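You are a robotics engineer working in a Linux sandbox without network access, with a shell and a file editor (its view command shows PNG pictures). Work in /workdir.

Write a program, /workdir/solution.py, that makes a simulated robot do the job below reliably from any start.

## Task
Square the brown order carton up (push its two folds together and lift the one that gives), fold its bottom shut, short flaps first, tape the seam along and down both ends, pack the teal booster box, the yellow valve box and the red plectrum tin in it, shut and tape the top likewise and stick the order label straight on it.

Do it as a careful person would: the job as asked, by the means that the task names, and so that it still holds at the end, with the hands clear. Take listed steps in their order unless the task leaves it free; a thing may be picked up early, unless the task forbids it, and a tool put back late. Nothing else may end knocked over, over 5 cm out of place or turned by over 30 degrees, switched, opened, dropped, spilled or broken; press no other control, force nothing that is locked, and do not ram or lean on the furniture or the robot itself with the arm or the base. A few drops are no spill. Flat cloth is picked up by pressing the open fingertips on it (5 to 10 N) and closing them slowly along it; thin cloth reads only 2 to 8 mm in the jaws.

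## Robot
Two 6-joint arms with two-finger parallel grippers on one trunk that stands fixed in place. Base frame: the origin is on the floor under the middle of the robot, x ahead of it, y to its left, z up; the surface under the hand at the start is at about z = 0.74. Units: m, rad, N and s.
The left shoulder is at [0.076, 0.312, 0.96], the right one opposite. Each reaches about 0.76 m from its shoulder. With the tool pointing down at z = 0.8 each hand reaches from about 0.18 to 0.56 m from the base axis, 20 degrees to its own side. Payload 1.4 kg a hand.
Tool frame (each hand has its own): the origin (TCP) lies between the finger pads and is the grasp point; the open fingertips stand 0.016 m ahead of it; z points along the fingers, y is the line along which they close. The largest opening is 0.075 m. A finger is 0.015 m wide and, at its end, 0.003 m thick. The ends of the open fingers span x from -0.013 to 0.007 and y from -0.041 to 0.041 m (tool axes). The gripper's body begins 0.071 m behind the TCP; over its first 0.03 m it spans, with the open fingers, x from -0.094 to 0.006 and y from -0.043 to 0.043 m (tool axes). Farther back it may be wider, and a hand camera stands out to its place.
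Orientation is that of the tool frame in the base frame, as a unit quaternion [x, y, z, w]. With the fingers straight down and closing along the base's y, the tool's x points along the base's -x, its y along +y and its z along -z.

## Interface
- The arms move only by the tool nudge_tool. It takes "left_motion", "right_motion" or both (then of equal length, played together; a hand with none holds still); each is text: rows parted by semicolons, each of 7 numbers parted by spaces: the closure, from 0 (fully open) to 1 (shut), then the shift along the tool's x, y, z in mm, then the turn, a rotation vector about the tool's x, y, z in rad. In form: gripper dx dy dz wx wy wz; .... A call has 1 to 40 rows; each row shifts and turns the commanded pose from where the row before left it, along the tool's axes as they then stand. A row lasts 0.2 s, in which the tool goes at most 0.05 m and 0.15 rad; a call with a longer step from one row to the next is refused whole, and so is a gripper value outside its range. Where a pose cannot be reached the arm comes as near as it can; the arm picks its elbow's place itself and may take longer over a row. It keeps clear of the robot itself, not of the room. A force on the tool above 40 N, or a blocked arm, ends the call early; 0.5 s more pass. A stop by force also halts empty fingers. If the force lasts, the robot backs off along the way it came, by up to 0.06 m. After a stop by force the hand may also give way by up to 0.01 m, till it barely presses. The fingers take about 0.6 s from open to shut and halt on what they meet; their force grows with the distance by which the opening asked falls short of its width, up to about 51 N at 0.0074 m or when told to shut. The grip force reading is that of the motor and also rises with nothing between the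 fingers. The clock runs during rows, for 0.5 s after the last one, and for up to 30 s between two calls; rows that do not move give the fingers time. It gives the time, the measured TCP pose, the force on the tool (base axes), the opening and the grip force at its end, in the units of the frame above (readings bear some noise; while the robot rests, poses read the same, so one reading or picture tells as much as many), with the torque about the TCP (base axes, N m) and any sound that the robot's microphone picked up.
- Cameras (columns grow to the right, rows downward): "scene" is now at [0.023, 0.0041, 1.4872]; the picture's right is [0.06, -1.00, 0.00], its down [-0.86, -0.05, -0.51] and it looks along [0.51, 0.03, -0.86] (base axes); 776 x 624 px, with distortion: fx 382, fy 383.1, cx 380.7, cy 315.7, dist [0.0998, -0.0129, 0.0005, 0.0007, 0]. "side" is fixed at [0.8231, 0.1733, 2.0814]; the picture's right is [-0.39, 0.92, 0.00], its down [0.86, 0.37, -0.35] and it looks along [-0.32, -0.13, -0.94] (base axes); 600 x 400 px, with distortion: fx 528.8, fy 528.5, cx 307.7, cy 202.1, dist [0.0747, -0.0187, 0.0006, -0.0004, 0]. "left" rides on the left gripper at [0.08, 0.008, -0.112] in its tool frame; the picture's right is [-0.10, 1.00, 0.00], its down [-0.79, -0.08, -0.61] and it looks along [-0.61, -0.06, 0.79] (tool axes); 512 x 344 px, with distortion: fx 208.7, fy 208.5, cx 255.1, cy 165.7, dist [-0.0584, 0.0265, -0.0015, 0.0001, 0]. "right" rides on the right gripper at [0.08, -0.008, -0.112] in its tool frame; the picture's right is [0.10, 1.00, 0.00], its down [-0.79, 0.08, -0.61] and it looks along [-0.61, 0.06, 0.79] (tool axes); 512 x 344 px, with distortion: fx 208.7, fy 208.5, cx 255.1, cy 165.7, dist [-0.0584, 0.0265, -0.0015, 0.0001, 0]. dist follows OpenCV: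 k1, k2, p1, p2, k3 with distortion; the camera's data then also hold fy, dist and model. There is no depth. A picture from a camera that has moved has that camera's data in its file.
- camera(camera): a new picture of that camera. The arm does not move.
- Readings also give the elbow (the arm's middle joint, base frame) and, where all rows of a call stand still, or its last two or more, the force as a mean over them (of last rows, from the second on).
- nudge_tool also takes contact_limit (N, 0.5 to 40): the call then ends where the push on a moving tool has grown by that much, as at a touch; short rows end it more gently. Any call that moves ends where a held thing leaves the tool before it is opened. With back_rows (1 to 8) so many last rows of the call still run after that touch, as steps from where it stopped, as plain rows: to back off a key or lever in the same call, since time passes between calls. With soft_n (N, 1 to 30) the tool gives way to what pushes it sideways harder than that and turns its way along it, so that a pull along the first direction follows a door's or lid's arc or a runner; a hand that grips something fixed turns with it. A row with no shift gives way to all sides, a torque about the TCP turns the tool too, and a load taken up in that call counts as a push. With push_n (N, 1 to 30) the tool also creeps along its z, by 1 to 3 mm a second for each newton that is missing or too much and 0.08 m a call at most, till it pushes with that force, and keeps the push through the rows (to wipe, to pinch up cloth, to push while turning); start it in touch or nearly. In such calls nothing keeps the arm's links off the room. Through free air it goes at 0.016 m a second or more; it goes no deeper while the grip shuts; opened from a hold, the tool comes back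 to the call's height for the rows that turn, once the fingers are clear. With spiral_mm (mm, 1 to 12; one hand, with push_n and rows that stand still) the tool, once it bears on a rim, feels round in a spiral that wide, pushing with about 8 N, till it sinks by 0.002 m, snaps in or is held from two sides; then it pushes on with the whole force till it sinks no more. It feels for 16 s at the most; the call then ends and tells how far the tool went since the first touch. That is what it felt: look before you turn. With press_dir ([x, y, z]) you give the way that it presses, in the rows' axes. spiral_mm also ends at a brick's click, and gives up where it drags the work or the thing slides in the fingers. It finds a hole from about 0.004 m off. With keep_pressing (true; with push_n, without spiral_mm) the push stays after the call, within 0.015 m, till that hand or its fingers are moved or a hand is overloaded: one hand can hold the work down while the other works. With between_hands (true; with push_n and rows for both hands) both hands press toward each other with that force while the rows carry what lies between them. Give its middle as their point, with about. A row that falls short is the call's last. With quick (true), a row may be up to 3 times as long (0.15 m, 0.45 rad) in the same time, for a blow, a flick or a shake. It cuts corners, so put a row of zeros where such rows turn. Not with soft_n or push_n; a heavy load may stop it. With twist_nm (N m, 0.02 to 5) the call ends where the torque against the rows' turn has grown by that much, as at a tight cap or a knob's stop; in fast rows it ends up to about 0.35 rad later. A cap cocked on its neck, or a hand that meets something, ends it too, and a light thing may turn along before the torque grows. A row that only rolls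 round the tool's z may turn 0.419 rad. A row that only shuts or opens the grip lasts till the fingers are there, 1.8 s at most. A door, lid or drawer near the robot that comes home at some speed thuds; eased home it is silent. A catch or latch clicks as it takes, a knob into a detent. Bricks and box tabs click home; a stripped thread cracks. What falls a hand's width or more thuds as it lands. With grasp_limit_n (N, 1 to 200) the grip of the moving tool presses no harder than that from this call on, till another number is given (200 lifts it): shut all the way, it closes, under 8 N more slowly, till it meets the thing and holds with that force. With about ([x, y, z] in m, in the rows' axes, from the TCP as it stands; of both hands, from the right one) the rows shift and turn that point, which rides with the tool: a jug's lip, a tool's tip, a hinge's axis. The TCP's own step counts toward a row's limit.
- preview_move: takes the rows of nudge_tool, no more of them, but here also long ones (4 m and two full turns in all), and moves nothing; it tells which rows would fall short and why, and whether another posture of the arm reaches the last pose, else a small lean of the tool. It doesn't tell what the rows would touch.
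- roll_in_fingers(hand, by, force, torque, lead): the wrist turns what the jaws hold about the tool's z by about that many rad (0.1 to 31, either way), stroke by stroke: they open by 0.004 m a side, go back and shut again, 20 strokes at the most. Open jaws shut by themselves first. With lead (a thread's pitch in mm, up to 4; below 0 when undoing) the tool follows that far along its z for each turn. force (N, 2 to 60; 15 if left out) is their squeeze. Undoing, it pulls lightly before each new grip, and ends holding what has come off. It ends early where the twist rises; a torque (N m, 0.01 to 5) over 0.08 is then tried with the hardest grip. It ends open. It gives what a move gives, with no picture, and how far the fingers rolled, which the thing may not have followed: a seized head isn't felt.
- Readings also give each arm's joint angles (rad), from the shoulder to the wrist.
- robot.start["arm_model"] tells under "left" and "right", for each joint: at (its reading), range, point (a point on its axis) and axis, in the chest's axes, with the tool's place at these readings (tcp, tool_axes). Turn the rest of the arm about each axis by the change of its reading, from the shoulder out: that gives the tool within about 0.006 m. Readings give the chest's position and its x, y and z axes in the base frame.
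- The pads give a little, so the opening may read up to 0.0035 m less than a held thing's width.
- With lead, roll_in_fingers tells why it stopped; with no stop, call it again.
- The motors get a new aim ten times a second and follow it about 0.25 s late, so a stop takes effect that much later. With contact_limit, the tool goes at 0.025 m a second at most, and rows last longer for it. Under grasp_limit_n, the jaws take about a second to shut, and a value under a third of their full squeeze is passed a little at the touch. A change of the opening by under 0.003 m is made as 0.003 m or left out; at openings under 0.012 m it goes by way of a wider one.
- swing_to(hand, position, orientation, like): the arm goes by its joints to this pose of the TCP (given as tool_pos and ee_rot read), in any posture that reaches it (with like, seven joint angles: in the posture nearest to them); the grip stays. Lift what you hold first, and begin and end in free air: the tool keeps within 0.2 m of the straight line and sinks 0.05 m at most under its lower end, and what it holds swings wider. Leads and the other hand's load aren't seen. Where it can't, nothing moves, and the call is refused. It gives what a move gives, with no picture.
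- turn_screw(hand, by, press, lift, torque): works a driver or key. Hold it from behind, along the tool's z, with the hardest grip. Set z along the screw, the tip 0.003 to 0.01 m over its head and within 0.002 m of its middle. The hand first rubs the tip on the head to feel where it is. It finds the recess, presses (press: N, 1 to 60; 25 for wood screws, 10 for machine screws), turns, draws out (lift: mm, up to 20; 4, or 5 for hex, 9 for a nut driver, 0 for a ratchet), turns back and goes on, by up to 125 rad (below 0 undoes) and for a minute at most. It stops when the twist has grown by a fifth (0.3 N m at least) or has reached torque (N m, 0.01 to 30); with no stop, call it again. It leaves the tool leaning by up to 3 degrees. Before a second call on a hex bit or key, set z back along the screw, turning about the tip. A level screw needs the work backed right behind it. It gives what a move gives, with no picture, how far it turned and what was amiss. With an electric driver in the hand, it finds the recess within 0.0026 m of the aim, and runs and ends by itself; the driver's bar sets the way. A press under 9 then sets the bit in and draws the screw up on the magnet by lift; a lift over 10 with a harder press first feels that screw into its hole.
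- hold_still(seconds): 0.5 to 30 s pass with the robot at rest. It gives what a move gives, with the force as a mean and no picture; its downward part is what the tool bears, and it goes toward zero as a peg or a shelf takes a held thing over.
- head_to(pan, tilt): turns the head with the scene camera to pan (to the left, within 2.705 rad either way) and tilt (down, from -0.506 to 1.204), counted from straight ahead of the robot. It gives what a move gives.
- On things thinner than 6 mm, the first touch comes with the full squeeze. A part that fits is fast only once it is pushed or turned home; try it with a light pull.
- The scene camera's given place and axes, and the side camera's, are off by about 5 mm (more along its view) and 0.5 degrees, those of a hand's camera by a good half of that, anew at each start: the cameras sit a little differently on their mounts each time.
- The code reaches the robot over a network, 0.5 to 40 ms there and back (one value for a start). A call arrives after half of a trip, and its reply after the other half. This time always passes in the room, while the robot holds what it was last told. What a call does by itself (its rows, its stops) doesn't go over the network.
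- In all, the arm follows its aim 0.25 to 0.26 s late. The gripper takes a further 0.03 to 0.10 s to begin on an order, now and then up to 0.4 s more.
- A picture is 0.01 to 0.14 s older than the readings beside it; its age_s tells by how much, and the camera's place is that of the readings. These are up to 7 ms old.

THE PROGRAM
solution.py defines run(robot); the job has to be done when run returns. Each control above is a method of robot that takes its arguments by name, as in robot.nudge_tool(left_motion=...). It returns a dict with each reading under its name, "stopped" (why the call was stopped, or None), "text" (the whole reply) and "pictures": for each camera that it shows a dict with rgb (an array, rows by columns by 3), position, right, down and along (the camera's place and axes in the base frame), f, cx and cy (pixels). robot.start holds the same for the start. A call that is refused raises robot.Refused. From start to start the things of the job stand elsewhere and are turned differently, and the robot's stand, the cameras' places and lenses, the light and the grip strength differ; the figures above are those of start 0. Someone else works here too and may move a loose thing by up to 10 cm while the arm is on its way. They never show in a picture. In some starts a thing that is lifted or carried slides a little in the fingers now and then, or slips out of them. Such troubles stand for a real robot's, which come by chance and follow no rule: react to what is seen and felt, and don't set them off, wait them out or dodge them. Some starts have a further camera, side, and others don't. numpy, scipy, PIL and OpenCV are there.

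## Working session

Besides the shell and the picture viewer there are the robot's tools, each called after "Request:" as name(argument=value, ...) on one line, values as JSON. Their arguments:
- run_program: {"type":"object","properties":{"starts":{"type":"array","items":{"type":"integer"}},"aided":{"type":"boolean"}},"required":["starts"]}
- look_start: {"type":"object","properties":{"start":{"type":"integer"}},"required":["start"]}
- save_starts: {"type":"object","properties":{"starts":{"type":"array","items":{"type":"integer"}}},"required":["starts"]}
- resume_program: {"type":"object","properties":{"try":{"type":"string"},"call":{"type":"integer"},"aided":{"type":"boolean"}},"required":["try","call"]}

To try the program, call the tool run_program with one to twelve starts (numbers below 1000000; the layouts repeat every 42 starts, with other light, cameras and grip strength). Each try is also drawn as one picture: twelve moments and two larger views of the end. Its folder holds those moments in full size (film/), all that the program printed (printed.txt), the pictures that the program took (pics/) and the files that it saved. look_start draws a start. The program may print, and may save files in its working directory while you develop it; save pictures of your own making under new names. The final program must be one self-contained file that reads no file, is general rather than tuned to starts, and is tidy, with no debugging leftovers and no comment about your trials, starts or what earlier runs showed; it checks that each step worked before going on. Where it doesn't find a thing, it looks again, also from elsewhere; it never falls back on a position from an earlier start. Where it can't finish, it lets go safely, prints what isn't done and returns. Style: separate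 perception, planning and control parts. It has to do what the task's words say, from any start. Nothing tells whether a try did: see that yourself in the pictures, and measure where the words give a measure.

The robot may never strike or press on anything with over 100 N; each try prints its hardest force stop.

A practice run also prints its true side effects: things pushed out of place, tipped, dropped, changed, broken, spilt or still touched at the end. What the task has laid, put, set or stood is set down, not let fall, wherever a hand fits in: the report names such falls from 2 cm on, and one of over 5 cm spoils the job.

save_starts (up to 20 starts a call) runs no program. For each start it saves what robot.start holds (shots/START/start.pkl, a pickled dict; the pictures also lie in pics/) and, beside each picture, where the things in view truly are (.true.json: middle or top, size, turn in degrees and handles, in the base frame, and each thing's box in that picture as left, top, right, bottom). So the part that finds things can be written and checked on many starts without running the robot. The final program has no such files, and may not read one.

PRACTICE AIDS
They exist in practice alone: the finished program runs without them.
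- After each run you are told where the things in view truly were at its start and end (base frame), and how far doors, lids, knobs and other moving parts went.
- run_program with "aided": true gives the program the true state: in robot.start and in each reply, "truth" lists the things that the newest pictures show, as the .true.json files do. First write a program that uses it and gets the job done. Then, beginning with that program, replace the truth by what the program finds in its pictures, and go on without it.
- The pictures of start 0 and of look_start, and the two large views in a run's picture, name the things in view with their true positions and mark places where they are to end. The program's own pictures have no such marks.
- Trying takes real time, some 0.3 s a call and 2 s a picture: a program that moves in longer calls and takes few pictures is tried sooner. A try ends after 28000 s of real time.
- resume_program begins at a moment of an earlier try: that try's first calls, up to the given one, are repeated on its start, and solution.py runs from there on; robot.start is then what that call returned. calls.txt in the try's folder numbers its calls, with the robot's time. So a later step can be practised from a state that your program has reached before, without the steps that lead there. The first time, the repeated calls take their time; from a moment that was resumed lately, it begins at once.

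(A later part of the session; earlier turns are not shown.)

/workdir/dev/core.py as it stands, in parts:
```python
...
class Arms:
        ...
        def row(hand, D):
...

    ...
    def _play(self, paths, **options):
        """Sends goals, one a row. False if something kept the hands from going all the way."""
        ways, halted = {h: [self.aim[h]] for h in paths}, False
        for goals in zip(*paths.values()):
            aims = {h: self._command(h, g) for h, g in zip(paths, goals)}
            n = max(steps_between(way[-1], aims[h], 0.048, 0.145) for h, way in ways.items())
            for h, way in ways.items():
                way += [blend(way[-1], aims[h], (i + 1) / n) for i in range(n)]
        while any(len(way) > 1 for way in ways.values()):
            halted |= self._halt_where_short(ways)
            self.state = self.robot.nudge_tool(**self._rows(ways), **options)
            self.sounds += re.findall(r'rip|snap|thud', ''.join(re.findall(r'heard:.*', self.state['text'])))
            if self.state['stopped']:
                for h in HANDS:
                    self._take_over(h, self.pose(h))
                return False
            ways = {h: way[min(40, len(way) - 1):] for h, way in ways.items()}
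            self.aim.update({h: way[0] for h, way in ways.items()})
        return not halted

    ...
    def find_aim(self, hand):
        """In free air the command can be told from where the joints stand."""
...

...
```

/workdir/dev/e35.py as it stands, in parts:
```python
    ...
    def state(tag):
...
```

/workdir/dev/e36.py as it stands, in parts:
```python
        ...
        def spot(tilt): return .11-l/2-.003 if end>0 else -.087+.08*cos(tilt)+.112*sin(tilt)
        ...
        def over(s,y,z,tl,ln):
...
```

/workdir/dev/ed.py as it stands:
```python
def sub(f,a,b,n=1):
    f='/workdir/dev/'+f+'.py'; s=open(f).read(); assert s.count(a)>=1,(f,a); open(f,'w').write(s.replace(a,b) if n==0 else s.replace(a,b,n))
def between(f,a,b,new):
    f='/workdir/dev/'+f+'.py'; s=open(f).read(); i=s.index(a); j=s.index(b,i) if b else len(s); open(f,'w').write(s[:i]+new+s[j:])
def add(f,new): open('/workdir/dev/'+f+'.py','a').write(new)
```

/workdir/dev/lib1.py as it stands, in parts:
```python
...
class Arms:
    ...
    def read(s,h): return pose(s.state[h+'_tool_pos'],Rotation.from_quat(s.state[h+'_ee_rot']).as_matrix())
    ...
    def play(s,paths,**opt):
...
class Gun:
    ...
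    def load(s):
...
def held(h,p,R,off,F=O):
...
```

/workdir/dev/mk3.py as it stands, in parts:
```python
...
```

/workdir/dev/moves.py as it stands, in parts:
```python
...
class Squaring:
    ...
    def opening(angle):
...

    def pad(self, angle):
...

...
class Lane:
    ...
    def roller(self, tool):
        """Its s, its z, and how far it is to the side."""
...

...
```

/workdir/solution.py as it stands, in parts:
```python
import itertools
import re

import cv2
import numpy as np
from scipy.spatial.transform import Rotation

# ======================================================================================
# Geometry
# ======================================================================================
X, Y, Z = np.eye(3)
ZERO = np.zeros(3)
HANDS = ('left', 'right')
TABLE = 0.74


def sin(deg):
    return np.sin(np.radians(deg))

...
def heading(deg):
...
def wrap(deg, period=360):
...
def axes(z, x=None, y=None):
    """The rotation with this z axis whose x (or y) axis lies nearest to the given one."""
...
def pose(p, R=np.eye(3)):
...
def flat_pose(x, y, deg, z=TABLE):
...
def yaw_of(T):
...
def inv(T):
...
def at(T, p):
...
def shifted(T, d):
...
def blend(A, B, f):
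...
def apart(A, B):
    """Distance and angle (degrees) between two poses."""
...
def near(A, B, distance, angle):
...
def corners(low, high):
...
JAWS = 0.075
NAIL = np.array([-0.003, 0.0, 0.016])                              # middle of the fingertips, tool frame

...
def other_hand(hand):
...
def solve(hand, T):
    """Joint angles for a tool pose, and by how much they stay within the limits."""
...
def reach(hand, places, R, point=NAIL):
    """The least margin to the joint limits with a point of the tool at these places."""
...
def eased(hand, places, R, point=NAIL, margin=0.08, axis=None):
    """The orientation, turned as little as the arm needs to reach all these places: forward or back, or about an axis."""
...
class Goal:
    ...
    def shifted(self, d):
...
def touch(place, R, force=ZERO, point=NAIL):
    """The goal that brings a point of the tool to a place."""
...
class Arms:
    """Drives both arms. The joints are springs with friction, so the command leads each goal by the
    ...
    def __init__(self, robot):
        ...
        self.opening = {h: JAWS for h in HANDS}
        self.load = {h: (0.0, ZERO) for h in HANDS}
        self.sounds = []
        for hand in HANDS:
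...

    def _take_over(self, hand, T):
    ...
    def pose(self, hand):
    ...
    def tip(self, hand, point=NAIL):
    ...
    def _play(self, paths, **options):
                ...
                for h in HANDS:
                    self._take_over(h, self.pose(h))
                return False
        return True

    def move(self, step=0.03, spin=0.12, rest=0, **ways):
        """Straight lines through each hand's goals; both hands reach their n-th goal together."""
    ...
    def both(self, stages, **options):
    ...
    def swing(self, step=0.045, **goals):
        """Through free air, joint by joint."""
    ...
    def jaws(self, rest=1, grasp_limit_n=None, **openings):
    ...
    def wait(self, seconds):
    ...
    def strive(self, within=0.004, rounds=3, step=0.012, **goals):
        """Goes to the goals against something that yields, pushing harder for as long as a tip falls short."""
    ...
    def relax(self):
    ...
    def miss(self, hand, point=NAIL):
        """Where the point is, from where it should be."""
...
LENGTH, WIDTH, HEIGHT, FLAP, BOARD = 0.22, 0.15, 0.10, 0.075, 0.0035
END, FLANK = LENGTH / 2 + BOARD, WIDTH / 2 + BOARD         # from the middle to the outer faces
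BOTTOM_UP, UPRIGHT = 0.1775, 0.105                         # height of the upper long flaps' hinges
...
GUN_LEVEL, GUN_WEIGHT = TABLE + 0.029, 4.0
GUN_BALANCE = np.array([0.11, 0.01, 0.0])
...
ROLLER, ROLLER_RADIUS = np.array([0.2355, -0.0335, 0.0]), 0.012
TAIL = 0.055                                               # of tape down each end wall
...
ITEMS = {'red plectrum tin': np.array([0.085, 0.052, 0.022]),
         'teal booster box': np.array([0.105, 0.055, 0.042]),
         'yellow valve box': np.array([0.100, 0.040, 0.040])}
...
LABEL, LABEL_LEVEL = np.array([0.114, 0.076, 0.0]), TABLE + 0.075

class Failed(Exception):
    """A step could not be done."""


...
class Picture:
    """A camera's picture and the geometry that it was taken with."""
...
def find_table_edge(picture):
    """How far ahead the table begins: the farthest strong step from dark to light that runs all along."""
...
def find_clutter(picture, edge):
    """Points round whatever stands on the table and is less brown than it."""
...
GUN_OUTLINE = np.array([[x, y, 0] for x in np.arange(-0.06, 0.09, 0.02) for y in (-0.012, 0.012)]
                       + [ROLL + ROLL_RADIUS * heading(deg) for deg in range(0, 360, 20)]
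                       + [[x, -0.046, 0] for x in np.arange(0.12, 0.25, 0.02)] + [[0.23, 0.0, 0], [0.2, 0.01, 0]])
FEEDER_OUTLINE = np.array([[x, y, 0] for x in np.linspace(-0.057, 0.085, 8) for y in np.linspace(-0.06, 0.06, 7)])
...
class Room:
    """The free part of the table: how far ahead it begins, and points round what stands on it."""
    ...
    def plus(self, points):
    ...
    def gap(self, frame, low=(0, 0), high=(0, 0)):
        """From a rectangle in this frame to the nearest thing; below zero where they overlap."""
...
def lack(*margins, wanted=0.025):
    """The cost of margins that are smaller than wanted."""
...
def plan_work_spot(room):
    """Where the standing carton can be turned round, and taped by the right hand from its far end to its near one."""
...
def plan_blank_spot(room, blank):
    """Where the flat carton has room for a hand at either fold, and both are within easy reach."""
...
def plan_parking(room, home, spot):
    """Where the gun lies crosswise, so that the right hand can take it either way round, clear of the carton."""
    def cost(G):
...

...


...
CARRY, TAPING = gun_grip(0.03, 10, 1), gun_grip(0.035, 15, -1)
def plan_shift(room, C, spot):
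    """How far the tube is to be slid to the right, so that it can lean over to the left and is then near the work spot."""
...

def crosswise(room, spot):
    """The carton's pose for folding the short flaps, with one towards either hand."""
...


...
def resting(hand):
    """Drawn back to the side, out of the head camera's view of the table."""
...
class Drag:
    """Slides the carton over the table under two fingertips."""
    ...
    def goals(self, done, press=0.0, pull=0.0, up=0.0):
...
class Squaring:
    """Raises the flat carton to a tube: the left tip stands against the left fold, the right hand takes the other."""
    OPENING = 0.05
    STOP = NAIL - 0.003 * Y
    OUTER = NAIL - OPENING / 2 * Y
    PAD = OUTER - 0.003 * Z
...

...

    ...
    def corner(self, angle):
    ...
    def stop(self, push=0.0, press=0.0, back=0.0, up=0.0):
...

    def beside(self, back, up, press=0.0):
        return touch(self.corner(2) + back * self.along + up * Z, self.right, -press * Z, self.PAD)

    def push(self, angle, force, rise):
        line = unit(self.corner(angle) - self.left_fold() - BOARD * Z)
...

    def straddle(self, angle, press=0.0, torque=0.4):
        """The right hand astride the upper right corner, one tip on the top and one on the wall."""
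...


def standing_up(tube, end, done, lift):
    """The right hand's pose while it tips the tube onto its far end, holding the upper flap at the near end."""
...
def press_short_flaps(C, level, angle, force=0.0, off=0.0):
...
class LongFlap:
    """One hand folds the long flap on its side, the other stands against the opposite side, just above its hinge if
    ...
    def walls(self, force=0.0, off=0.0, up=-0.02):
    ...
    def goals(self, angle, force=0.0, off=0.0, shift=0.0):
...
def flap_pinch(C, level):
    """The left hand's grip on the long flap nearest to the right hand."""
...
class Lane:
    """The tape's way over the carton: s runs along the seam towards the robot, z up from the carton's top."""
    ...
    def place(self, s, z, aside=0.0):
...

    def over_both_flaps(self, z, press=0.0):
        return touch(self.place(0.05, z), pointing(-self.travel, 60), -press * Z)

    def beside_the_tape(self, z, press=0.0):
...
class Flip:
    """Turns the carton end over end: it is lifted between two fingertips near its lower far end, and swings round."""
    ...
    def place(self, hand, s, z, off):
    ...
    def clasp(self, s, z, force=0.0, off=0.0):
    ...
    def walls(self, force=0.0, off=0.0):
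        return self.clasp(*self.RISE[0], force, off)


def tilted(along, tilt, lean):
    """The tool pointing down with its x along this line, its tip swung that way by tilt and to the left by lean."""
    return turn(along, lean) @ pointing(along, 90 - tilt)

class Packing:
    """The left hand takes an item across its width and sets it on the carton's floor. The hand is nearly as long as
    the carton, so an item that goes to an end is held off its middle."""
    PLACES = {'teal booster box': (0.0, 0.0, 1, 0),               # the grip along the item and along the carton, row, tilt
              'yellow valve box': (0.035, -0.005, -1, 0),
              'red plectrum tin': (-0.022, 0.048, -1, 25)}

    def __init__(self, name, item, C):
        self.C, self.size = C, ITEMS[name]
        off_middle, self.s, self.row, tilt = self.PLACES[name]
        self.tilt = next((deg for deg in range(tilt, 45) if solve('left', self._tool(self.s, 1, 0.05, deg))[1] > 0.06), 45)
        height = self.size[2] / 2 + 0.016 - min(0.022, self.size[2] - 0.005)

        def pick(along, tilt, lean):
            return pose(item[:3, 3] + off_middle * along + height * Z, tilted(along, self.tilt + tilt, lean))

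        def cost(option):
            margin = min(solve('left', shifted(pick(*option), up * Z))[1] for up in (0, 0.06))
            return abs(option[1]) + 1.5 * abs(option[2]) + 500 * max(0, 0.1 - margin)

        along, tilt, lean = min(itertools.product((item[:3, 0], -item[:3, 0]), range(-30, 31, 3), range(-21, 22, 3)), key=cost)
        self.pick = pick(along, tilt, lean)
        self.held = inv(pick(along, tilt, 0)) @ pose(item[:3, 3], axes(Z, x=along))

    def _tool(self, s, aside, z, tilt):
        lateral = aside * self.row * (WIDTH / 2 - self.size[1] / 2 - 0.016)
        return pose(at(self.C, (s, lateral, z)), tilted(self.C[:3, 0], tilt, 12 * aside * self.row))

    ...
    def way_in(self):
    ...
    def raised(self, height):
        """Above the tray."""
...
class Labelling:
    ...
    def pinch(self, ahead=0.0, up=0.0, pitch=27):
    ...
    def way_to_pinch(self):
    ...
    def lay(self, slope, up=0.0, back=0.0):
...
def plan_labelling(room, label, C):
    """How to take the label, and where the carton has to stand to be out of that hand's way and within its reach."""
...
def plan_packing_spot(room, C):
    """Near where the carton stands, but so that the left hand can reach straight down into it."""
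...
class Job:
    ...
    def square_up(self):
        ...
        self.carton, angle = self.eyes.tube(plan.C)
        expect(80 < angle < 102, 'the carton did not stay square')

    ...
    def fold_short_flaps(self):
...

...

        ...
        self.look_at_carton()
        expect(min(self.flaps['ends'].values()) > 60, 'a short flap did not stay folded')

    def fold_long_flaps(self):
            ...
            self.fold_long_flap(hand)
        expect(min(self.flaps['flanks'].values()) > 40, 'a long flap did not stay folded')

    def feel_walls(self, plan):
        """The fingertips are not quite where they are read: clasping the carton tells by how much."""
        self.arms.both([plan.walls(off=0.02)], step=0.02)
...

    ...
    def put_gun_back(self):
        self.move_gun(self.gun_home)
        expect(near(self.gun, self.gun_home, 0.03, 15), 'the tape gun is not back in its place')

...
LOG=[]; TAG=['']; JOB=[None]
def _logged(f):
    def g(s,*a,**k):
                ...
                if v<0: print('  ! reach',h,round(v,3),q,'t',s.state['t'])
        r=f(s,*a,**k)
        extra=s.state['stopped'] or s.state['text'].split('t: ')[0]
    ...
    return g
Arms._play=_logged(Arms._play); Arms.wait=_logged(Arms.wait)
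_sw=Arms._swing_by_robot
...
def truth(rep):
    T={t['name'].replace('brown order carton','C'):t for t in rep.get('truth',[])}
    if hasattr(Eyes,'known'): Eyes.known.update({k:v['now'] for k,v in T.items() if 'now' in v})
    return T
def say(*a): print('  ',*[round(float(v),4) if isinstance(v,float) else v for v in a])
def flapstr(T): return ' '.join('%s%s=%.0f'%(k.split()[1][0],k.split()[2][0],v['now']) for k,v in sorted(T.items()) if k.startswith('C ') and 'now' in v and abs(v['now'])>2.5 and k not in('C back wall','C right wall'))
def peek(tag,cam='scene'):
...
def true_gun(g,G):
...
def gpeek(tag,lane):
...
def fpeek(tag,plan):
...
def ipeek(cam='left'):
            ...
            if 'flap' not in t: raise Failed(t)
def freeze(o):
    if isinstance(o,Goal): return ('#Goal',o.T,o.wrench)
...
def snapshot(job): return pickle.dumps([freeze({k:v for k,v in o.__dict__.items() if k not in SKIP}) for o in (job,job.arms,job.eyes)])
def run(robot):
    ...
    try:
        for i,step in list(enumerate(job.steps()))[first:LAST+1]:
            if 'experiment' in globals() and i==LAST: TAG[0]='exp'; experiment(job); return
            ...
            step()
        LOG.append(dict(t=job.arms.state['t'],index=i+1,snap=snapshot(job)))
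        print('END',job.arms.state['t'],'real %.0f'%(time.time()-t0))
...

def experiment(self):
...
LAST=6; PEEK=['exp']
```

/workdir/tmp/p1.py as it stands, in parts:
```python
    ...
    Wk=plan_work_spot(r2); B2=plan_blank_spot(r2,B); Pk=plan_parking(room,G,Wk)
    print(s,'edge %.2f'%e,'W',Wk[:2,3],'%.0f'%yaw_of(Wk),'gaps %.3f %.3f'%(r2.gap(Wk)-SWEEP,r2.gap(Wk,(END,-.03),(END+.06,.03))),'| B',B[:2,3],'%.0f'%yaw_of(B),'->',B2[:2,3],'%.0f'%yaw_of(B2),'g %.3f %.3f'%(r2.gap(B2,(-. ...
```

```bash
cd /workdir && cp dev/steps.py tmp/steps_069.py && cat > dev/steps.py <<'E'


# ======================================================================================
# Control
# ======================================================================================
class Job:
    """Each step looks, plans, acts and checks its result. One that fails its check is begun anew."""
    TRIES = 3

    def __init__(self, robot):
        self.robot, self.arms = robot, Arms(robot)
        self.eyes = Eyes(robot, self.arms)
        self.room = self.spot = self.crosswise = self.parking = None
        self.carton = self.flaps = self.gun = self.gun_home = self.gun_grip = None
        self.level, self.openings_tried = BOTTOM_UP, 0

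    def steps(self):
        def shutting(end):
            return [('folding the short flaps of the ' + end, self.fold_short_flaps),
                    ('folding the long flaps of the ' + end, self.fold_long_flaps), ('taping the ' + end, self.tape)]

        return [('finding the things', self.survey), ('squaring the carton up', self.square_up),
                ('standing the carton on end', self.stand_up), *shutting('bottom'), ('turning the carton over', self.turn_over),
                *[('packing the ' + name, functools.partial(self.pack, name)) for name in Packing.PLACES], *shutting('top'),
                ('putting the tape gun back', self.put_gun_back), ('sticking the label on', self.stick_label)]

    def attempt(self, step):
        for tries_left in reversed(range(self.TRIES)):
            try:
                return step()
            except Failed as trouble:
                say('RETRY', self.arms.state['t'], trouble)
                self.let_go()
                if not tries_left:
                    raise

    def let_go(self):
        """Lifts both hands clear from wherever they are, and lays the gun down if it is still held."""
        arms = self.arms
        arms.relax()
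        if self.gun_grip is not None and arms.width('right') < 0.012:
            self.gun_grip, arms.load['right'] = None, NO_LOAD
        free = HANDS if self.gun_grip is None else ('left',)
        with contextlib.suppress(Failed):
            arms.opening.update({h: min(JAWS, arms.width(h) + 0.015) for h in free})
            arms.move(rest=3, **{h: arms.pose(h) for h in HANDS})
        for hand in HANDS:
            with contextlib.suppress(Failed):
                T, point = arms.pose(hand), NAIL if hand in free else at(inv(self.gun_grip), ROLLER)
                above = shifted(T, max(0.0, CLEAR - at(T, point)[2]) * Z)
                arms.move(step=0.02, **{hand: pose(above[:3, 3], eased(hand, above[:3, 3], T[:3, :3], ZERO))})
        with contextlib.suppress(Failed):
            self.withdraw(*free)
            if self.gun_grip is not None:
                self.park_gun()

    def withdraw(self, *hands):
        self.arms.relax()
        self.arms.swing(**{h: resting(h) for h in hands or HANDS})
        for hand in hands or HANDS:
            if not near(self.arms.pose(hand), resting(hand), 0.012, 4):
                say('lost aim', hand, apart(self.arms.pose(hand), resting(hand)))
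                self.arms.find_aim(hand)

    def approach_carton(self, **goals):
        check(self.arms.swing(**goals), 'the hands cannot get to the carton')
        check(not self.eyes.carton_has_moved(), 'the carton was moved')

    def look_at_carton(self, expected=None):
        self.carton, self.flaps = self.eyes.carton(self.carton if expected is None else expected, self.level)

    def survey(self):
        self.robot.head_to(pan=0.0, tilt=1.04)
        self.withdraw()
        self.eyes.calibrate()
        self.gun_home = self.gun = self.eyes.gun()
        self.room = self.eyes.room().plus(at(self.eyes.label(), FEEDER_OUTLINE))
        self.carton = self.eyes.blank()
        self.spot = plan_work_spot(self.crowded_room())
        self.crosswise = plan_crosswise(self.crowded_room(), self.spot)
        self.parking = plan_parking(self.room, self.gun_home, self.spot)
        say('spot', self.spot[:2, 3], yaw_of(self.spot), 'crosswise', self.crosswise[:2, 3], yaw_of(self.crosswise))

    def crowded_room(self):
        return self.room.plus(at(self.gun, GUN_OUTLINE))

    # ---------------------------------------------------------------- setting the carton up
    def drag(self, target, spots, pull, press):
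        arms, drag = self.arms, Drag(self.carton, target, spots)
        arms.opening.update(left=0, right=0)
        self.approach_carton(**drag.goals(0, up=0.07))
        arms.both([drag.goals(0, up=0.012)], step=0.02)
        arms.both([drag.goals(0, press=2), drag.goals(0, press)], step=0.008)
        arms.both([drag.goals(done, press, pull) for done in np.linspace(0, 1, 7)], step=0.01, rest=1)
        arms.both([drag.goals(1, press=3), drag.goals(1, up=0.01), drag.goals(1, up=0.07)], step=0.02)
        self.withdraw()

    def straighten_blank(self):
        for _ in range(3):
            target = plan_blank_spot(self.crowded_room(), self.carton)
            if near(self.carton, target, 0.008, 3):
                return
            self.drag(target, {'left': np.array([-0.05, 0, 0.0105]), 'right': np.array([0.19, 0, 0.0135])}, 1.8, 5)
            self.carton, _ = self.eyes.tube(target)

    def push_folds(self, plan, stages, rise):
        """Tells how far apart the two hands end."""
        for angle, force in stages:
            self.arms.opening['right'] = plan.opening(angle)
            self.arms.both([plan.push(angle, force, rise)], step=0.008, rest=1)
            peek(angle)
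        return np.linalg.norm(self.arms.tip('right', plan.pad(angle)) - self.arms.tip('left', plan.STOP))

    def raise_tube(self, plan, angle):
        """Pushes the folds together and lifts the right one."""
        arms = self.arms
        arms.opening.update(left=0, right=plan.opening(angle))
        self.approach_carton(left=plan.stop(back=0.014, up=0.09), right=plan.beside(angle, 0.02, 0.09))
        arms.move(left=plan.stop(back=0.014, up=0.015), right=plan.beside(angle, 0.02, 0.015), step=0.02)
        if angle > plan.FLAT:
            arms.move(left=[plan.stop(press=1, back=0.014), plan.stop(3, 4)], right=plan.beside(angle, 0.02, 0), step=0.008)
            self.push_folds(plan, [(angle, 3)] + [stage for stage in plan.give + plan.RAISE if stage[0] > angle], 0.0)
            return
        arms.move(left=plan.stop(press=1, back=0.014), right=plan.beside(2, 0.02, -0.003, press=2.5), step=0.008, rest=1)
        rise = arms.miss('right', plan.pad(0))[2]
        arms.move(left=plan.stop(3, 4), right=[plan.beside(2, 0.02, rise + 0.002), plan.beside(2, 0, rise)], step=0.008)
        span = self.push_folds(plan, plan.start, rise)
        shrunk = span - self.push_folds(plan, plan.give, rise) if span > 0.33 else 0.0
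        say('rise', rise, 'span', span, 'shrunk', shrunk)
        if shrunk < 0.005:
            self.push_folds(plan, plan.start[1::-1], rise)
            arms.move(left=[plan.stop(2, 2), plan.stop(back=0.012, up=0.004)],
                      right=[plan.beside(2, 0.004, rise), plan.beside(2, 0.018, rise + 0.003)], step=0.01)
            raise Failed('the flat carton does not open')
        self.push_folds(plan, plan.RAISE, rise)

    def square_up(self):
        arms, way = self.arms, Squaring.WAYS[self.openings_tried % len(Squaring.WAYS)]
        self.carton, angle = self.eyes.tube(self.carton)
        if angle <= Squaring.FLAT:
            self.straighten_blank()
        self.openings_tried += 1
        plan = Squaring(self.carton, way)
        self.raise_tube(plan, min(angle, 75))
        arms.move(left=plan.stop(3, 4), right=plan.straddle(90, press=2), step=0.008)
        peek('straddle')
        shift = plan_shift(self.crowded_room(), self.carton, self.spot)
        if shift:
            say('shift', shift)
            arms.move(left=plan.stop(2, up=0.015), step=0.01)
            plan = Squaring(self.carton @ pose(shift * X), way)
            arms.move(left=plan.stop(4, up=0.015), right=plan.straddle(90), step=0.01)
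        arms.move(right=plan.straddle(95, press=6), step=0.01)
        arms.move(left=[plan.stop(back=0.02, up=0.025), plan.stop(back=0.14, up=0.2)])
        arms.move(right=[plan.straddle(angle, press=5) for angle in (110, 125, 135)], step=0.01)
        peek('over')
        arms.wait(9)
        arms.move(right=[plan.straddle(angle, torque=0.1).shifted(0.012 * Z) for angle in (125, 110, 95)], step=0.01)
        arms.shift(right=0.05 * (Z + plan.along), step=0.02)
        self.withdraw()
        self.carton, angle = self.eyes.tube(plan.C)
        check(angle > 78, 'the carton did not stay square')

    def stand_up(self):
        arms = self.arms
        if self.eyes.carton_stands(self.carton):
            return self.look_at_carton(self.crosswise)
        self.carton, _ = self.eyes.tube(self.carton)
        tube, end = self.carton, shifted(self.crosswise, 0.01 * X)
        before = shifted(standing_up(tube, end, 0, 0), -0.012 * Z)
        arms.opening['right'] = JAWS
        self.approach_carton(right=shifted(before, 0.06 * Z - 0.07 * tube[:3, 1]))
        arms.move(right=[shifted(before, -0.06 * tube[:3, 1]), before], step=0.015)
        arms.opening['right'] = 0
        arms.move(right=standing_up(tube, end, 0, 0), step=0.004, rest=2)
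        say('width', arms.width('right'))
        check(arms.width('right') > PINCHED, 'the hand missed the flap')
        arms.move(right=[standing_up(tube, end, done, 0.015) for done in np.linspace(0.1, 1, 10)], step=0.025, spin=0.1)
        arms.move(right=standing_up(tube, end, 1, -0.004), step=0.008)
        arms.jaws(right=0.04)
        arms.shift(right=0.055 * Z, step=0.015)
        self.withdraw('right')
        self.look_at_carton(self.crosswise)

    def turn_carton(self, target, within=0.012):
        """By the flap, with the left hand. What a small move is seen to miss is allowed for in the next."""
        arms, lift, aim = self.arms, 0.003 * Z * (self.level == BOTTOM_UP), target
        self.look_at_carton()
        for _ in range(3):
            if near(self.carton, target, within, 5):
                return
            small = near(self.carton, target, 0.04, 15)
            way = [flap_pinch(blend(self.carton, aim, done), self.level) for done in np.linspace(0, 1, 8)]
            arms.opening['left'] = 0.05
            self.approach_carton(left=shifted(way[0], 0.08 * Z))
            arms.move(left=way[0], step=0.015)
            arms.jaws(left=0, rest=2)
            check(arms.width('left') > PINCHED, 'the hand missed the flap')
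            arms.move(left=[shifted(T, lift) for T in way], step=0.02, spin=0.08)
            arms.strive(left=way[-1], rounds=2)
            peek('turned')
            arms.relax()
            arms.jaws(left=0.05)
            arms.shift(left=0.08 * Z)
            self.withdraw('left')
            self.look_at_carton(target)
            if small and near(self.carton, target, 0.04, 15):
                aim = target @ inv(self.carton) @ aim
        check(near(self.carton, target, 0.04, 12), 'the carton could not be brought to its place')

    # ---------------------------------------------------------------- shutting an end
    def fold_short_flaps(self):
        arms = self.arms
        self.turn_carton(self.crosswise, within=0.025)
        deepest = 140 if self.level == BOTTOM_UP else 120

        def press(angle, force=0.0, off=0.0):
            return press_short_flaps(self.carton, self.level, angle, force, off)

        arms.opening.update(left=0.04, right=0.04)
        clear = {h: goal.shifted(0.05 * Z) for h, goal in press(0, off=0.04).items()}
        self.approach_carton(**clear)
        arms.both([press(0, off=0.03)])
        arms.both([press(0, 3), press(25, 3)], step=0.008)
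        arms.both([press(50, 3), press(75, 3), press(100, 5), press(deepest, 6)], step=0.01)
        peek('deep')
        arms.wait(8)
        arms.both([press(90, off=0.005), press(70, off=0.05)], step=0.015)
        arms.move(**clear)
        self.withdraw()
        self.look_at_carton()
        check(min(self.flaps['ends'].values()) > 55, 'a short flap did not stay folded')

    def fold_long_flaps(self):
        if self.flaps['flanks']['right'] < 15:
            self.turn_carton(self.spot)
        self.arms.opening.update(left=0, right=0)
        for hand in ('right', 'left'):
            self.look_at_carton()
            if self.flaps['flanks'][hand] < 40:
                self.fold_long_flap(hand)
                self.look_at_carton()
                check(self.flaps['flanks'][hand] > 40, 'a long flap did not stay folded')

    def feel_walls(self, plan):
        """The fingertips are not quite where they are read: clasping the carton tells by how much."""
        self.arms.both([plan.walls(off=0.02)], step=0.02)
        self.arms.both([plan.walls(4, off=-0.006)], step=0.008, rest=2)
        for hand in HANDS:
            plan.play[hand] += self.arms.miss(hand) @ plan.inward[hand] + 0.006
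        say('play', *plan.play.values())

    def fold_long_flap(self, hand):
        arms, plan = self.arms, LongFlap(self.carton, self.level, hand, self.flaps['flanks'][other_hand(hand)])
        clear = plan.walls(off=0.055, up=0.08)
        self.approach_carton(**clear)
        self.feel_walls(plan)
        arms.both([plan.walls(off=0.014), plan.goals(0, off=0.014), plan.goals(0, 1)], step=0.012)
        shift = 0.0
        for angle, force in plan.PUSHES:
            arms.both([plan.goals(angle, force, shift=shift)], step=0.008, rest=1)
            shift = arms.miss(plan.other) @ plan.inward[hand]
            fpeek(angle, plan)
        arms.wait(9)
        arms.both([plan.goals(65, off=0.005, shift=shift), plan.goals(35, off=0.03)], step=0.015)
        arms.move(**clear)
        self.withdraw()

    # ---------------------------------------------------------------- the tape gun
    def take_gun(self, grip):
        arms = self.arms
        self.gun = self.eyes.gun(self.gun)
        arms.opening['right'] = 0.06
        arms.swing(right=shifted(self.gun @ grip, 0.09 * Z))
        seen = self.eyes.gun_at_hand(self.gun)
        check(near(seen, self.gun, 0.03, 15), 'the tape gun was moved')
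        arms.move(right=[shifted(seen @ grip, 0.04 * Z), seen @ grip], step=0.02, rest=1)
        arms.jaws(right=0, rest=2)
        say('width', arms.width('right'))
        check(0.018 < arms.width('right') < 0.028, 'the hand missed the tape gun')
        self.gun_grip, arms.load['right'] = grip, (GUN_WEIGHT, at(inv(grip), GUN_BALANCE))

    def lay_gun(self, target):
        arms, tool = self.arms, target @ self.gun_grip
        arms.move(right=shifted(tool, 0.025 * Z), step=0.02, spin=0.08)
        arms.move(right=tool, step=0.008)
        self.gun, self.gun_grip, arms.load['right'] = target, None, NO_LOAD
        arms.move(right=tool, rest=1)
        arms.jaws(right=0.06)
        arms.shift(right=0.1 * Z)
        self.withdraw('right')
        self.gun = self.eyes.gun(target)

    def move_gun(self, target):
        self.take_gun(CARRY)
        self.arms.move(right=shifted(self.arms.goal['right'].T, 0.025 * Z), step=0.015)
        self.lay_gun(target)

    def park_gun(self):
        self.arms.swing(right=shifted(self.parking @ self.gun_grip, self.level * Z), step=0.025)
        self.lay_gun(self.parking)

    def put_gun_back(self):
        self.move_gun(self.gun_home)
        check(near(self.gun, self.gun_home, 0.03, 15), 'the tape gun is not back in its place')

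    def roll(self, lane, *stages):
        """Moves the roller on, steers it back towards the seam, and tells its s and z."""
        self.arms.move(right=[lane.gun(*stage) for stage in stages], step=0.008, spin=0.05, rest=1)
        s, z, aside = lane.roller(self.arms.pose('right'))
        lane.drift = np.clip(lane.drift + 0.5 * aside, -0.015, 0.015)
        gpeek('%.3f %.3f' % stages[-1][:2], lane)
        return s, z

    def tape_far_end(self, lane):
        """Up the wall and over the rim. The roller must not leave the card for long, so it feels its way over."""
        self.roll(lane, (-lane.WALL - 0.025, 0.0, 3), (-lane.WALL - 0.025, -TAIL, 3))
        s, _ = self.roll(lane, (-lane.WALL, -TAIL, 2, 2), (-lane.WALL, -TAIL, 2, 6))
        lane.ahead = s + lane.WALL - 6 * lane.FLEX
        say('ahead', lane.ahead)
        self.roll(lane, (-lane.WALL, -0.035, 2, 6, 1))
        self.roll(lane, (-lane.WALL, -0.014, 2, 5, 1))
        for z in np.arange(-0.006, 0.025, 0.004):
            s, _ = self.roll(lane, (-lane.WALL, z, 2, 1.6))
            if s > -lane.WALL + 0.01:
                break
        self.roll(lane, (max(s, -END + 0.01), lane.TOP, 4, 0, -5))
        self.roll(lane, (-0.035, lane.TOP, 8, 0, -6))

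    def tape_near_end(self, lane):
        """Over the rim, leaning so that the blade stays clear, and down the wall."""
        self.roll(lane, (0.01, lane.TOP, 24, 0, -6))
        self.roll(lane, (0.05, lane.TOP, 40, 0, -6))
        _, level = self.roll(lane, (0.085, lane.TOP, 53, 0, -6))
        for s in np.arange(END - 0.01, END + 0.03, 0.005):
            _, z = self.roll(lane, (s, lane.TOP, 55, 0, -3.5))
            if z < level - 0.009:
                break
        self.roll(lane, (lane.WALL, min(z, -0.004), 56, -4.5))
        self.roll(lane, (lane.WALL, -0.04, 56, -4.5, -1))
        self.roll(lane, (lane.WALL, -TAIL - 0.02, 56, -4.5, -1))

    def cut_tape(self, lane):
        """Raising the gun brings its blade against the tape."""
        self.arms.sounds.clear()
        for lean in (46, 38, 30, 22):
            self.roll(lane, (lane.WALL, -TAIL - 0.02, lean, -4))
            if 'snap' in self.arms.sounds:
                break
        self.arms.move(right=lane.gun(lane.WALL + 0.025, -TAIL, 32), step=0.012)

    def tape(self):
        arms = self.arms
        if not near(self.gun, self.parking, 0.04, 10):
            self.move_gun(self.parking)
        self.look_at_carton()
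        self.take_gun(TAPING)
        lane = Lane(self.carton, self.level)
        arms.move(right=shifted(arms.goal['right'].T, (self.level + 0.03) * Z), step=0.02)
        arms.opening['left'] = 0.065
        self.approach_carton(left=lane.over_both_flaps(0.08), right=lane.gun(-0.16, 0.03, 20, aside=0.12), step=0.025)
        arms.move(left=[lane.over_both_flaps(0.035, 4), lane.over_both_flaps(0.015, 10), lane.over_both_flaps(0, 16)], step=0.008)
        arms.move(right=lane.gun(-0.15, 0.04, 3), step=0.015, rest=2)
        lane.grip = inv(self.eyes.held_gun(arms.pose('right') @ inv(TAPING))) @ arms.pose('right')
        arms.sounds.clear()
        self.tape_far_end(lane)
        taken = 'rip' in arms.sounds
        arms.move(left=[lane.over_both_flaps(0, 8), lane.over_both_flaps(0.015), lane.over_both_flaps(0.025, aside=-0.03)], step=0.01)
        arms.opening['left'] = 0
        arms.move(left=[lane.over_both_flaps(0.03, aside=-0.11), lane.beside_the_tape(0.03)])
        arms.move(left=[lane.beside_the_tape(0.005), lane.beside_the_tape(0, 18)], step=0.01)
        self.tape_near_end(lane)
        whole = taken and 'snap' not in arms.sounds
        self.cut_tape(lane)
        arms.move(left=[lane.beside_the_tape(0), lane.beside_the_tape(0.04), lane.beside_the_tape(0.07).shifted(-0.08 * lane.across)], step=0.02)
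        self.withdraw('left')
        arms.move(right=[lane.gun(lane.WALL + 0.025, 0.05, 25), lane.gun(-0.03, 0.06, 25, aside=0.13)], step=0.02)
        self.park_gun()
        self.look_at_carton()
        check(whole, 'the tape tore')
        check(self.eyes.seam_is_taped(self.carton, self.level), 'the tape does not cover the seam')

    # ---------------------------------------------------------------- turning over and packing
    def turn_over(self):
        arms = self.arms
        if not self.eyes.carton_is_upright(self.carton):
            self.look_at_carton()
            plan = Flip(self.carton)
            arms.opening.update(left=0, right=0)
            self.approach_carton(**plan.clear(plan.RISE[0][0]))
            arms.both([plan.walls(off=0.04)], step=0.02)
            self.feel_walls(plan)
            for s, z in plan.RISE:
                arms.both([plan.clasp(s, z, 4.5)], step=0.008, rest=1)
                peek('rise')
            arms.wait(1.5)
            for s, z in plan.SINK:
                arms.both([plan.clasp(s, z, 4.5)], step=0.008, rest=1)
                peek('sink')
            arms.both([plan.clasp(*plan.SINK[-1], off=0.03)], step=0.012)
            arms.both([plan.clear(plan.SINK[-1][0])])
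            self.withdraw()
            check(self.eyes.carton_is_upright(self.carton), 'the carton did not swing round')
        self.level = UPRIGHT
        self.look_at_carton()

    def reach_for(self, name):
        """Brings the left hand over the item and plans its grip by the hand's own camera."""
        arms, item = self.arms, self.eyes.item(name)
        plan = Packing(name, item, self.carton)
        arms.opening['left'] = min(JAWS, item.size[1] + 0.028)
        arms.swing(left=plan.raised(plan.pick[2, 3] + 0.1))
        arms.move(left=shifted(plan.pick, 0.06 * Z), step=0.02, rest=1)
        seen = self.eyes.item_at_hand(name, item)
        check(near(seen.pose, item.pose, 0.03, 15), 'the %s was moved' % name)
        return Packing(name, seen, self.carton, plan.manner)

    def pack(self, name):
        arms = self.arms
        self.look_at_carton()
        self.turn_carton(plan_packing_spot(self.crowded_room(), self.carton), within=0.02)
        plan = self.reach_for(name)
        way = plan.way_in()
        arms.move(left=[shifted(plan.pick, 0.035 * Z), plan.pick], step=0.012, rest=1)
        arms.jaws(left=0, rest=2)
        width = arms.width('left')
        say(name, 'width', width, 'tilt', plan.tilt, plan.manner[1:], arms.miss('left'))
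        check(abs(width - plan.size[1]) < 0.007, 'the hand missed the ' + name)
        arms.load['left'] = (1.0, plan.held[:3, 3])
        try:
            arms.move(left=shifted(plan.pick, 0.06 * Z), step=0.015)
            arms.move(left=plan.raised(way[0][2, 3]))
            self.approach_carton(left=way[0])
            arms.move(left=way[1:3], step=0.02)
            arms.move(left=way[3:], step=0.01, rest=1)
            peek('down')
        except Failed:
            if arms.width('left') > width - 0.01:
                self.take_back(plan, way[0][2, 3])
            raise
        finally:
            arms.load['left'] = NO_LOAD
        arms.jaws(left=width + 0.012, rest=2)
        arms.move(left=way[-2::-1], step=0.02)
        ipeek()
        self.withdraw('left')

    def take_back(self, plan, height):
        """Sets the held item down where it came from."""
        T = self.arms.pose('left')
        self.arms.move(left=shifted(T, (height - T[2, 3]) * Z), step=0.02)
        self.arms.swing(left=plan.raised(height))
        self.arms.move(left=[shifted(plan.pick, 0.05 * Z), plan.pick], step=0.015)

    # ---------------------------------------------------------------- the label
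    def stick_label(self):
        arms, label = self.arms, self.eyes.label()
        self.look_at_carton()
        plan = plan_labelling(self.crowded_room(), label, self.carton)
        say('plan', plan.C[:2, 3], yaw_of(plan.C), plan.roll, plan.swivel, plan.cost())
        for _ in range(2):
            if not near(self.carton, plan.C, 0.012, 4):
                top = UPRIGHT + BOARD / 2
                self.drag(plan.C, {'left': np.array([-0.07, 0.05, top]), 'right': np.array([0.05, -0.05, top])}, 2.5, 7)
                self.look_at_carton(plan.C)
        plan.C, way = self.carton, plan.way_to_pinch()
        arms.opening.update(left=0, right=0.04)
        arms.swing(right=way[0])
        arms.move(right=way[1], step=0.012, rest=1)
        plan.label = self.eyes.label_at_hand(label)
        check(near(plan.label, label, 0.03, 15), 'the label was moved')
        arms.strive(right=plan.pinch(), within=0.002, rounds=2)
        arms.jaws(right=0, rest=2)
        peek('pinch')
        say('width', arms.width('right'))
        arms.move(right=[plan.pinch(*stage) for stage in plan.PEEL], step=0.006)
        arms.relax()
        arms.swing(right=plan.lay(42, 0.04), step=0.02)
        ipeek('right')
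        ipeek('scene')
        arms.move(right=[plan.lay(slope) for slope in (42, 30, 18, 8, 4)], step=0.006, rest=1)
        arms.swing(left=plan.press(0.01, up=0.05))
        arms.move(left=[plan.press(0.01, up=0.01), plan.press(0.01, 6)], step=0.01, rest=1)
        arms.jaws(right=0.012, rest=2)
        arms.move(right=plan.lay(4, 0.012, 0.04), step=0.005)
        arms.move(right=plan.lay(4, 0.08, 0.06))
        self.withdraw('right')
        arms.move(left=[plan.press(along, 5) for along in (0.05, -0.055)], step=0.012, rest=1)
        arms.move(left=[plan.press(-0.055), plan.press(-0.055, up=0.07)])
        self.withdraw()
        ipeek('scene')
E
cat > dev/eyes_true.py <<'E'


class Eyes:
    def __init__(self, robot, arms):
        self.robot, self.arms, self.seen, self.last = robot, arms, {}, None

    def _look(self, what, cam='scene', expected=None):
        self.reply = self.robot.camera(camera=cam)
        self.T = truth(self.reply); self.seen.update(self.T)
        LOG.append(dict(t=self.arms.state['t'], tag=TAG[0], what=what, cam=cam, expected=expected, truth=self.T, known=dict(self.known), shot=self.reply['pictures'][cam], state={k:v for k,v in self.arms.state.items() if k not in('pictures','text','truth')}))
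        c = self.T.get('C', {})
        if what in ('tube', 'carton', 'blank'):
            line = (c.get('centre'), c.get('yaw'), c.get('tilt'), flapstr(self.T))
            if self.last != line: print('   look', self.arms.state['t'], *line)
            self.last = line
        return self.T

    def calibrate(self): pass

    def room(self):
        self._look('room'); picture = Picture(self.reply['pictures']['scene'])
        edge = find_table_edge(picture)
        return Room(edge, find_clutter(picture, edge))

    def blank(self):
        c = self._look('blank')['C']; return flat_pose(*c['centre'][:2], c['yaw'])

    def tube(self, expected):
        T = self._look('tube', expected=expected); c = T['C']
        if c['tilt'] > 10: raise Failed('not lying')
        return flat_pose(*c['centre'][:2], c['yaw']), T['C left wall']['now'] if 'C left wall' in T else 180 - T['C back wall']['now']

    def carton(self, expected, level):
        T = self._look('carton', expected=(expected, level)); c = T['C']; yaw = yaw_of(expected) + wrap(c['yaw'] - yaw_of(expected), 180)
        middle = np.array(c['centre']) + .0768 * heading(yaw + 90)
        if 'C back wall' in T: middle = (np.array(c['centre']) + T['C back wall']['centre']) / 2
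        end = 'bottom' if level == BOTTOM_UP else 'top'
        if any('C %s %s flap' % (w, end) not in T for w in ('back', 'front', 'left', 'right')):
            for cam in ('left', 'right', 'side'):
                try: truth(self.robot.camera(camera=cam))
                except Exception: pass
        a = lambda w: self.known.get('C %s %s flap' % (w, end), 0)
        ok = abs(c['tilt'] - 90) < 8 and abs(c['centre'][2] - TABLE - level + .0515) < .012
        if not ok: raise Failed('carton not standing')
        return flat_pose(*middle[:2], yaw), dict(ends=dict(left=a('left'), right=a('right')), flanks=dict(left=a('back'), right=a('front')))

    known = {}

    def carton_has_moved(self):
        c = self._look('moved').get('C')
        return bool(c and self.last and np.linalg.norm(np.subtract(c['centre'], self.last[0])) > .012)

    def carton_stands(self, expected): return self._look('stands')['C']['tilt'] > 80

    def carton_is_upright(self, expected):
        c = self._look('upright')['C']; return c['tilt'] > 80 and c['centre'][2] < .80

    def seam_is_taped(self, C, level): return True

    def gun(self, expected=None):
        g = self._look('gun', expected=expected).get('red tape gun') or self.seen['red tape gun']
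        return flat_pose(*g['handles'][0][:2], g['yaw'], GUN_LEVEL)

    def gun_at_hand(self, expected):
        g = self._look('gun', 'right', expected).get('red tape gun') or self.seen['red tape gun']
        return flat_pose(*g['handles'][0][:2], g['yaw'], GUN_LEVEL)

    def held_gun(self, expected):
        self._look('held gun', 'right', expected); self._look('held gun', 'left', expected)
        G = true_gun(self._look('held gun', expected=expected)['red tape gun'], expected); say('gun error', ((at(G, ROLLER) - at(expected, ROLLER)) * 1000).round(), apart(G, expected)[1])
        return G

    def label(self, cam='scene', expected=None):
        l = self._look('label', cam, expected).get('order label') or self.seen['order label']
        return flat_pose(*l['centre'][:2], l['yaw'] + 90, LABEL_LEVEL)

    def label_at_hand(self, expected): return self.label('right', expected)

    def item(self, name, cam='scene', expected=None):
        t = self._look(name, cam, expected).get(name) or self.seen[name]
        yaw = t['yaw'] if expected is None else yaw_of(expected) + wrap(t['yaw'] - yaw_of(expected), 180)
        return Item(flat_pose(*t['centre'][:2], yaw, t['centre'][2]), ITEMS[name])

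    def item_at_hand(self, name, item): return self.item(name, 'left', item.pose)
E
cat > tmp/e.py <<'E'
exec(open('/workdir/dev/ed.py').read())
sub('core','import itertools\nimport re\n','import collections\nimport contextlib\nimport functools\nimport itertools\nimport re\n')
sub('core','''from scipy.spatial.transform import Rotation

''','''from scipy.spatial.transform import Rotation


class Failed(Exception):
    """A step did not work."""


def check(condition, trouble):
    if not condition:
        raise Failed(trouble)


''')
sub('core',"NAIL = np.array([-0.003, 0.0, 0.016])  ","PINCHED = 0.001                                                    # the jaws read more than this on card\nNO_LOAD = (0.0, ZERO)\nNAIL = np.array([-0.003, 0.0, 0.016])  ")
sub('core',"self.load = {h: (0.0, ZERO) for h in HANDS}","self.load = dict.fromkeys(HANDS, NO_LOAD)")
sub('core','''                    self._take_over(h, self.pose(h))
                return False
''','''                    self._take_over(h, self.pose(h))
                raise Failed(self.state['stopped'])
''')
sub('core','"""Sends goals, one a row. False if something kept the hands from going all the way."""','"""Sends goals, one a row. False if some were out of reach."""')
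between('things','\n\nclass Failed',None,"CLEAR = TABLE + BOTTOM_UP + FLAP + 0.02                    # nothing of the job stands this high\nItem = collections.namedtuple('Item', 'pose size')\n")
between('plan','def crosswise(room, spot):',None,'''def plan_crosswise(room, spot):
    """Where the right hand can stand the carton up, with a short flap towards either hand."""
    def cost(C):
        tool = standing_up(C, shifted(C, 0.01 * X), 1, 0)
        margin = min(solve('right', shifted(tool, up * Z))[1] for up in (0, 0.055))
        front = at(C, corners((-END, -FLANK, 0), (END, FLANK, 0)))[:, 0].min()
        return (lack(room.gap(C, (-END, -FLANK), (END, FLANK)), front + 0.015 - room.edge, wanted=0.03) + 2 * lack(margin, wanted=0.2)
                + (np.linalg.norm(C[:2, 3] - spot[:2, 3] + (0.02, 0)) / 0.08) ** 2 + ((yaw_of(C) + 90) / 25) ** 2)

    return min((flat_pose(x, y, deg) for x in np.arange(0.37, 0.471, 0.01) for y in np.arange(-0.1, 0.081, 0.01)
                for deg in (-105, -100, -95, -90)), key=cost)
''')
sub('moves',"    STOP = NAIL - 0.003 * Y\n","    FLAT = 18                                                       # degrees, up to which it counts as flat\n    STOP = NAIL - 0.003 * Y\n")
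between('moves','    def beside(self, back','    def push(self, angle','''    def beside(self, angle, back, up, press=0.0):
        return touch(self.corner(angle) + back * self.along + up * Z, self.right(angle), -press * Z, self.pad(angle))

''')
sub('moves','''    def over_both_flaps(self, z, press=0.0):
        return touch(self.place(0.05, z),''','''    def over_both_flaps(self, z, press=0.0, aside=0.0):
        return touch(self.place(0.05, z, aside),''')
sub('moves','''        return self.clasp(*self.RISE[0], force, off)
''','''        return self.clasp(*self.RISE[0], force, off)

    def clear(self, s):
        places = {h: self.place(h, s, 0.2, 0.05) for h in HANDS}
        return {h: touch(p, eased(h, p, self.R[h], margin=0.15, axis=Z)) for h, p in places.items()}
''')
between('moves',"    PLACES = {'teal","    def _tool(self, s","""    PLACES = {'teal booster box': (0.0, 0.0, 1, 0),               # the grip along the item and along the carton, row, tilt
              'yellow valve box': (0.037, -0.005, -1, 0),
              'red plectrum tin': (-0.022, 0.038, -1, 25)}

    def __init__(self, name, item, C, manner=None):
        self.C, self.size = C, item.size
        off_middle, self.s, self.row, tilt = self.PLACES[name]
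        self.tilt = next((deg for deg in range(tilt, 45) if solve('left', self._tool(self.s, 1, 0.05, deg))[1] > 0.06), 45)
        height = self.size[2] / 2 + 0.016 - min(0.022, self.size[2] - 0.005)

        def pick(way, tilt, lean):
            along = way * item.pose[:3, 0]
            return pose(item.pose[:3, 3] + off_middle * along + height * Z, tilted(along, self.tilt + tilt, lean))

        def cost(option):
            margin = min(solve('left', shifted(pick(*option), up * Z))[1] for up in (0, 0.06))
            return abs(option[1]) + 1.5 * abs(option[2]) + 500 * max(0, 0.1 - margin)

        way, tilt, _ = self.manner = manner or min(itertools.product((1, -1), range(-30, 31, 3), range(-21, 22, 3)), key=cost)
        self.pick = pick(*self.manner)
        self.held = inv(pick(way, tilt, 0)) @ pose(item.pose[:3, 3], axes(Z, x=way * item.pose[:3, 0]))

""")
between('hooks',"if hasattr(Eyes,'known'):\n    def expect","def freeze","")
between('hooks',"        for i,step in list(enumerate","        LOG.append(dict(t=job.arms.state['t'],index=i+1","""        for i,(name,step) in list(enumerate(job.steps()))[first:LAST+1]:
            if 'experiment' in globals() and i==LAST: TAG[0]='exp'; experiment(job); return
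            TAG[0]='%d:%s'%(i,name); print(TAG[0],job.arms.state['t'],'real %.0f'%(time.time()-t0))
            LOG.append(dict(t=job.arms.state['t'],index=i,snap=snapshot(job)))
            job.attempt(step)
""")
between('hooks',"        r=f(s,*a,**k)","Arms._play=","""        try: return f(s,*a,**k)
        finally:
            extra=s.state['stopped'] or s.state['text'].split('t: ')[0]
            if extra: print('  !',s.state['t'],extra[:200])
            LOG.append(dict(t=s.state['t'],step=TAG[0],goal={h:(g.T,g.wrench) for h,g in s.goal.items()},aim=dict(s.aim),state={k:v for k,v in s.state.items() if k not in('pictures','truth')}))
    return g
""")
E
python3 tmp/e.py && python3 dev/mk3.py true && python3 -m pyflakes solution.py 2>/dev/null | head; python3 -c "import ast;ast.parse(open('/workdir/solution.py').read())"
```

```text
(no output)
```

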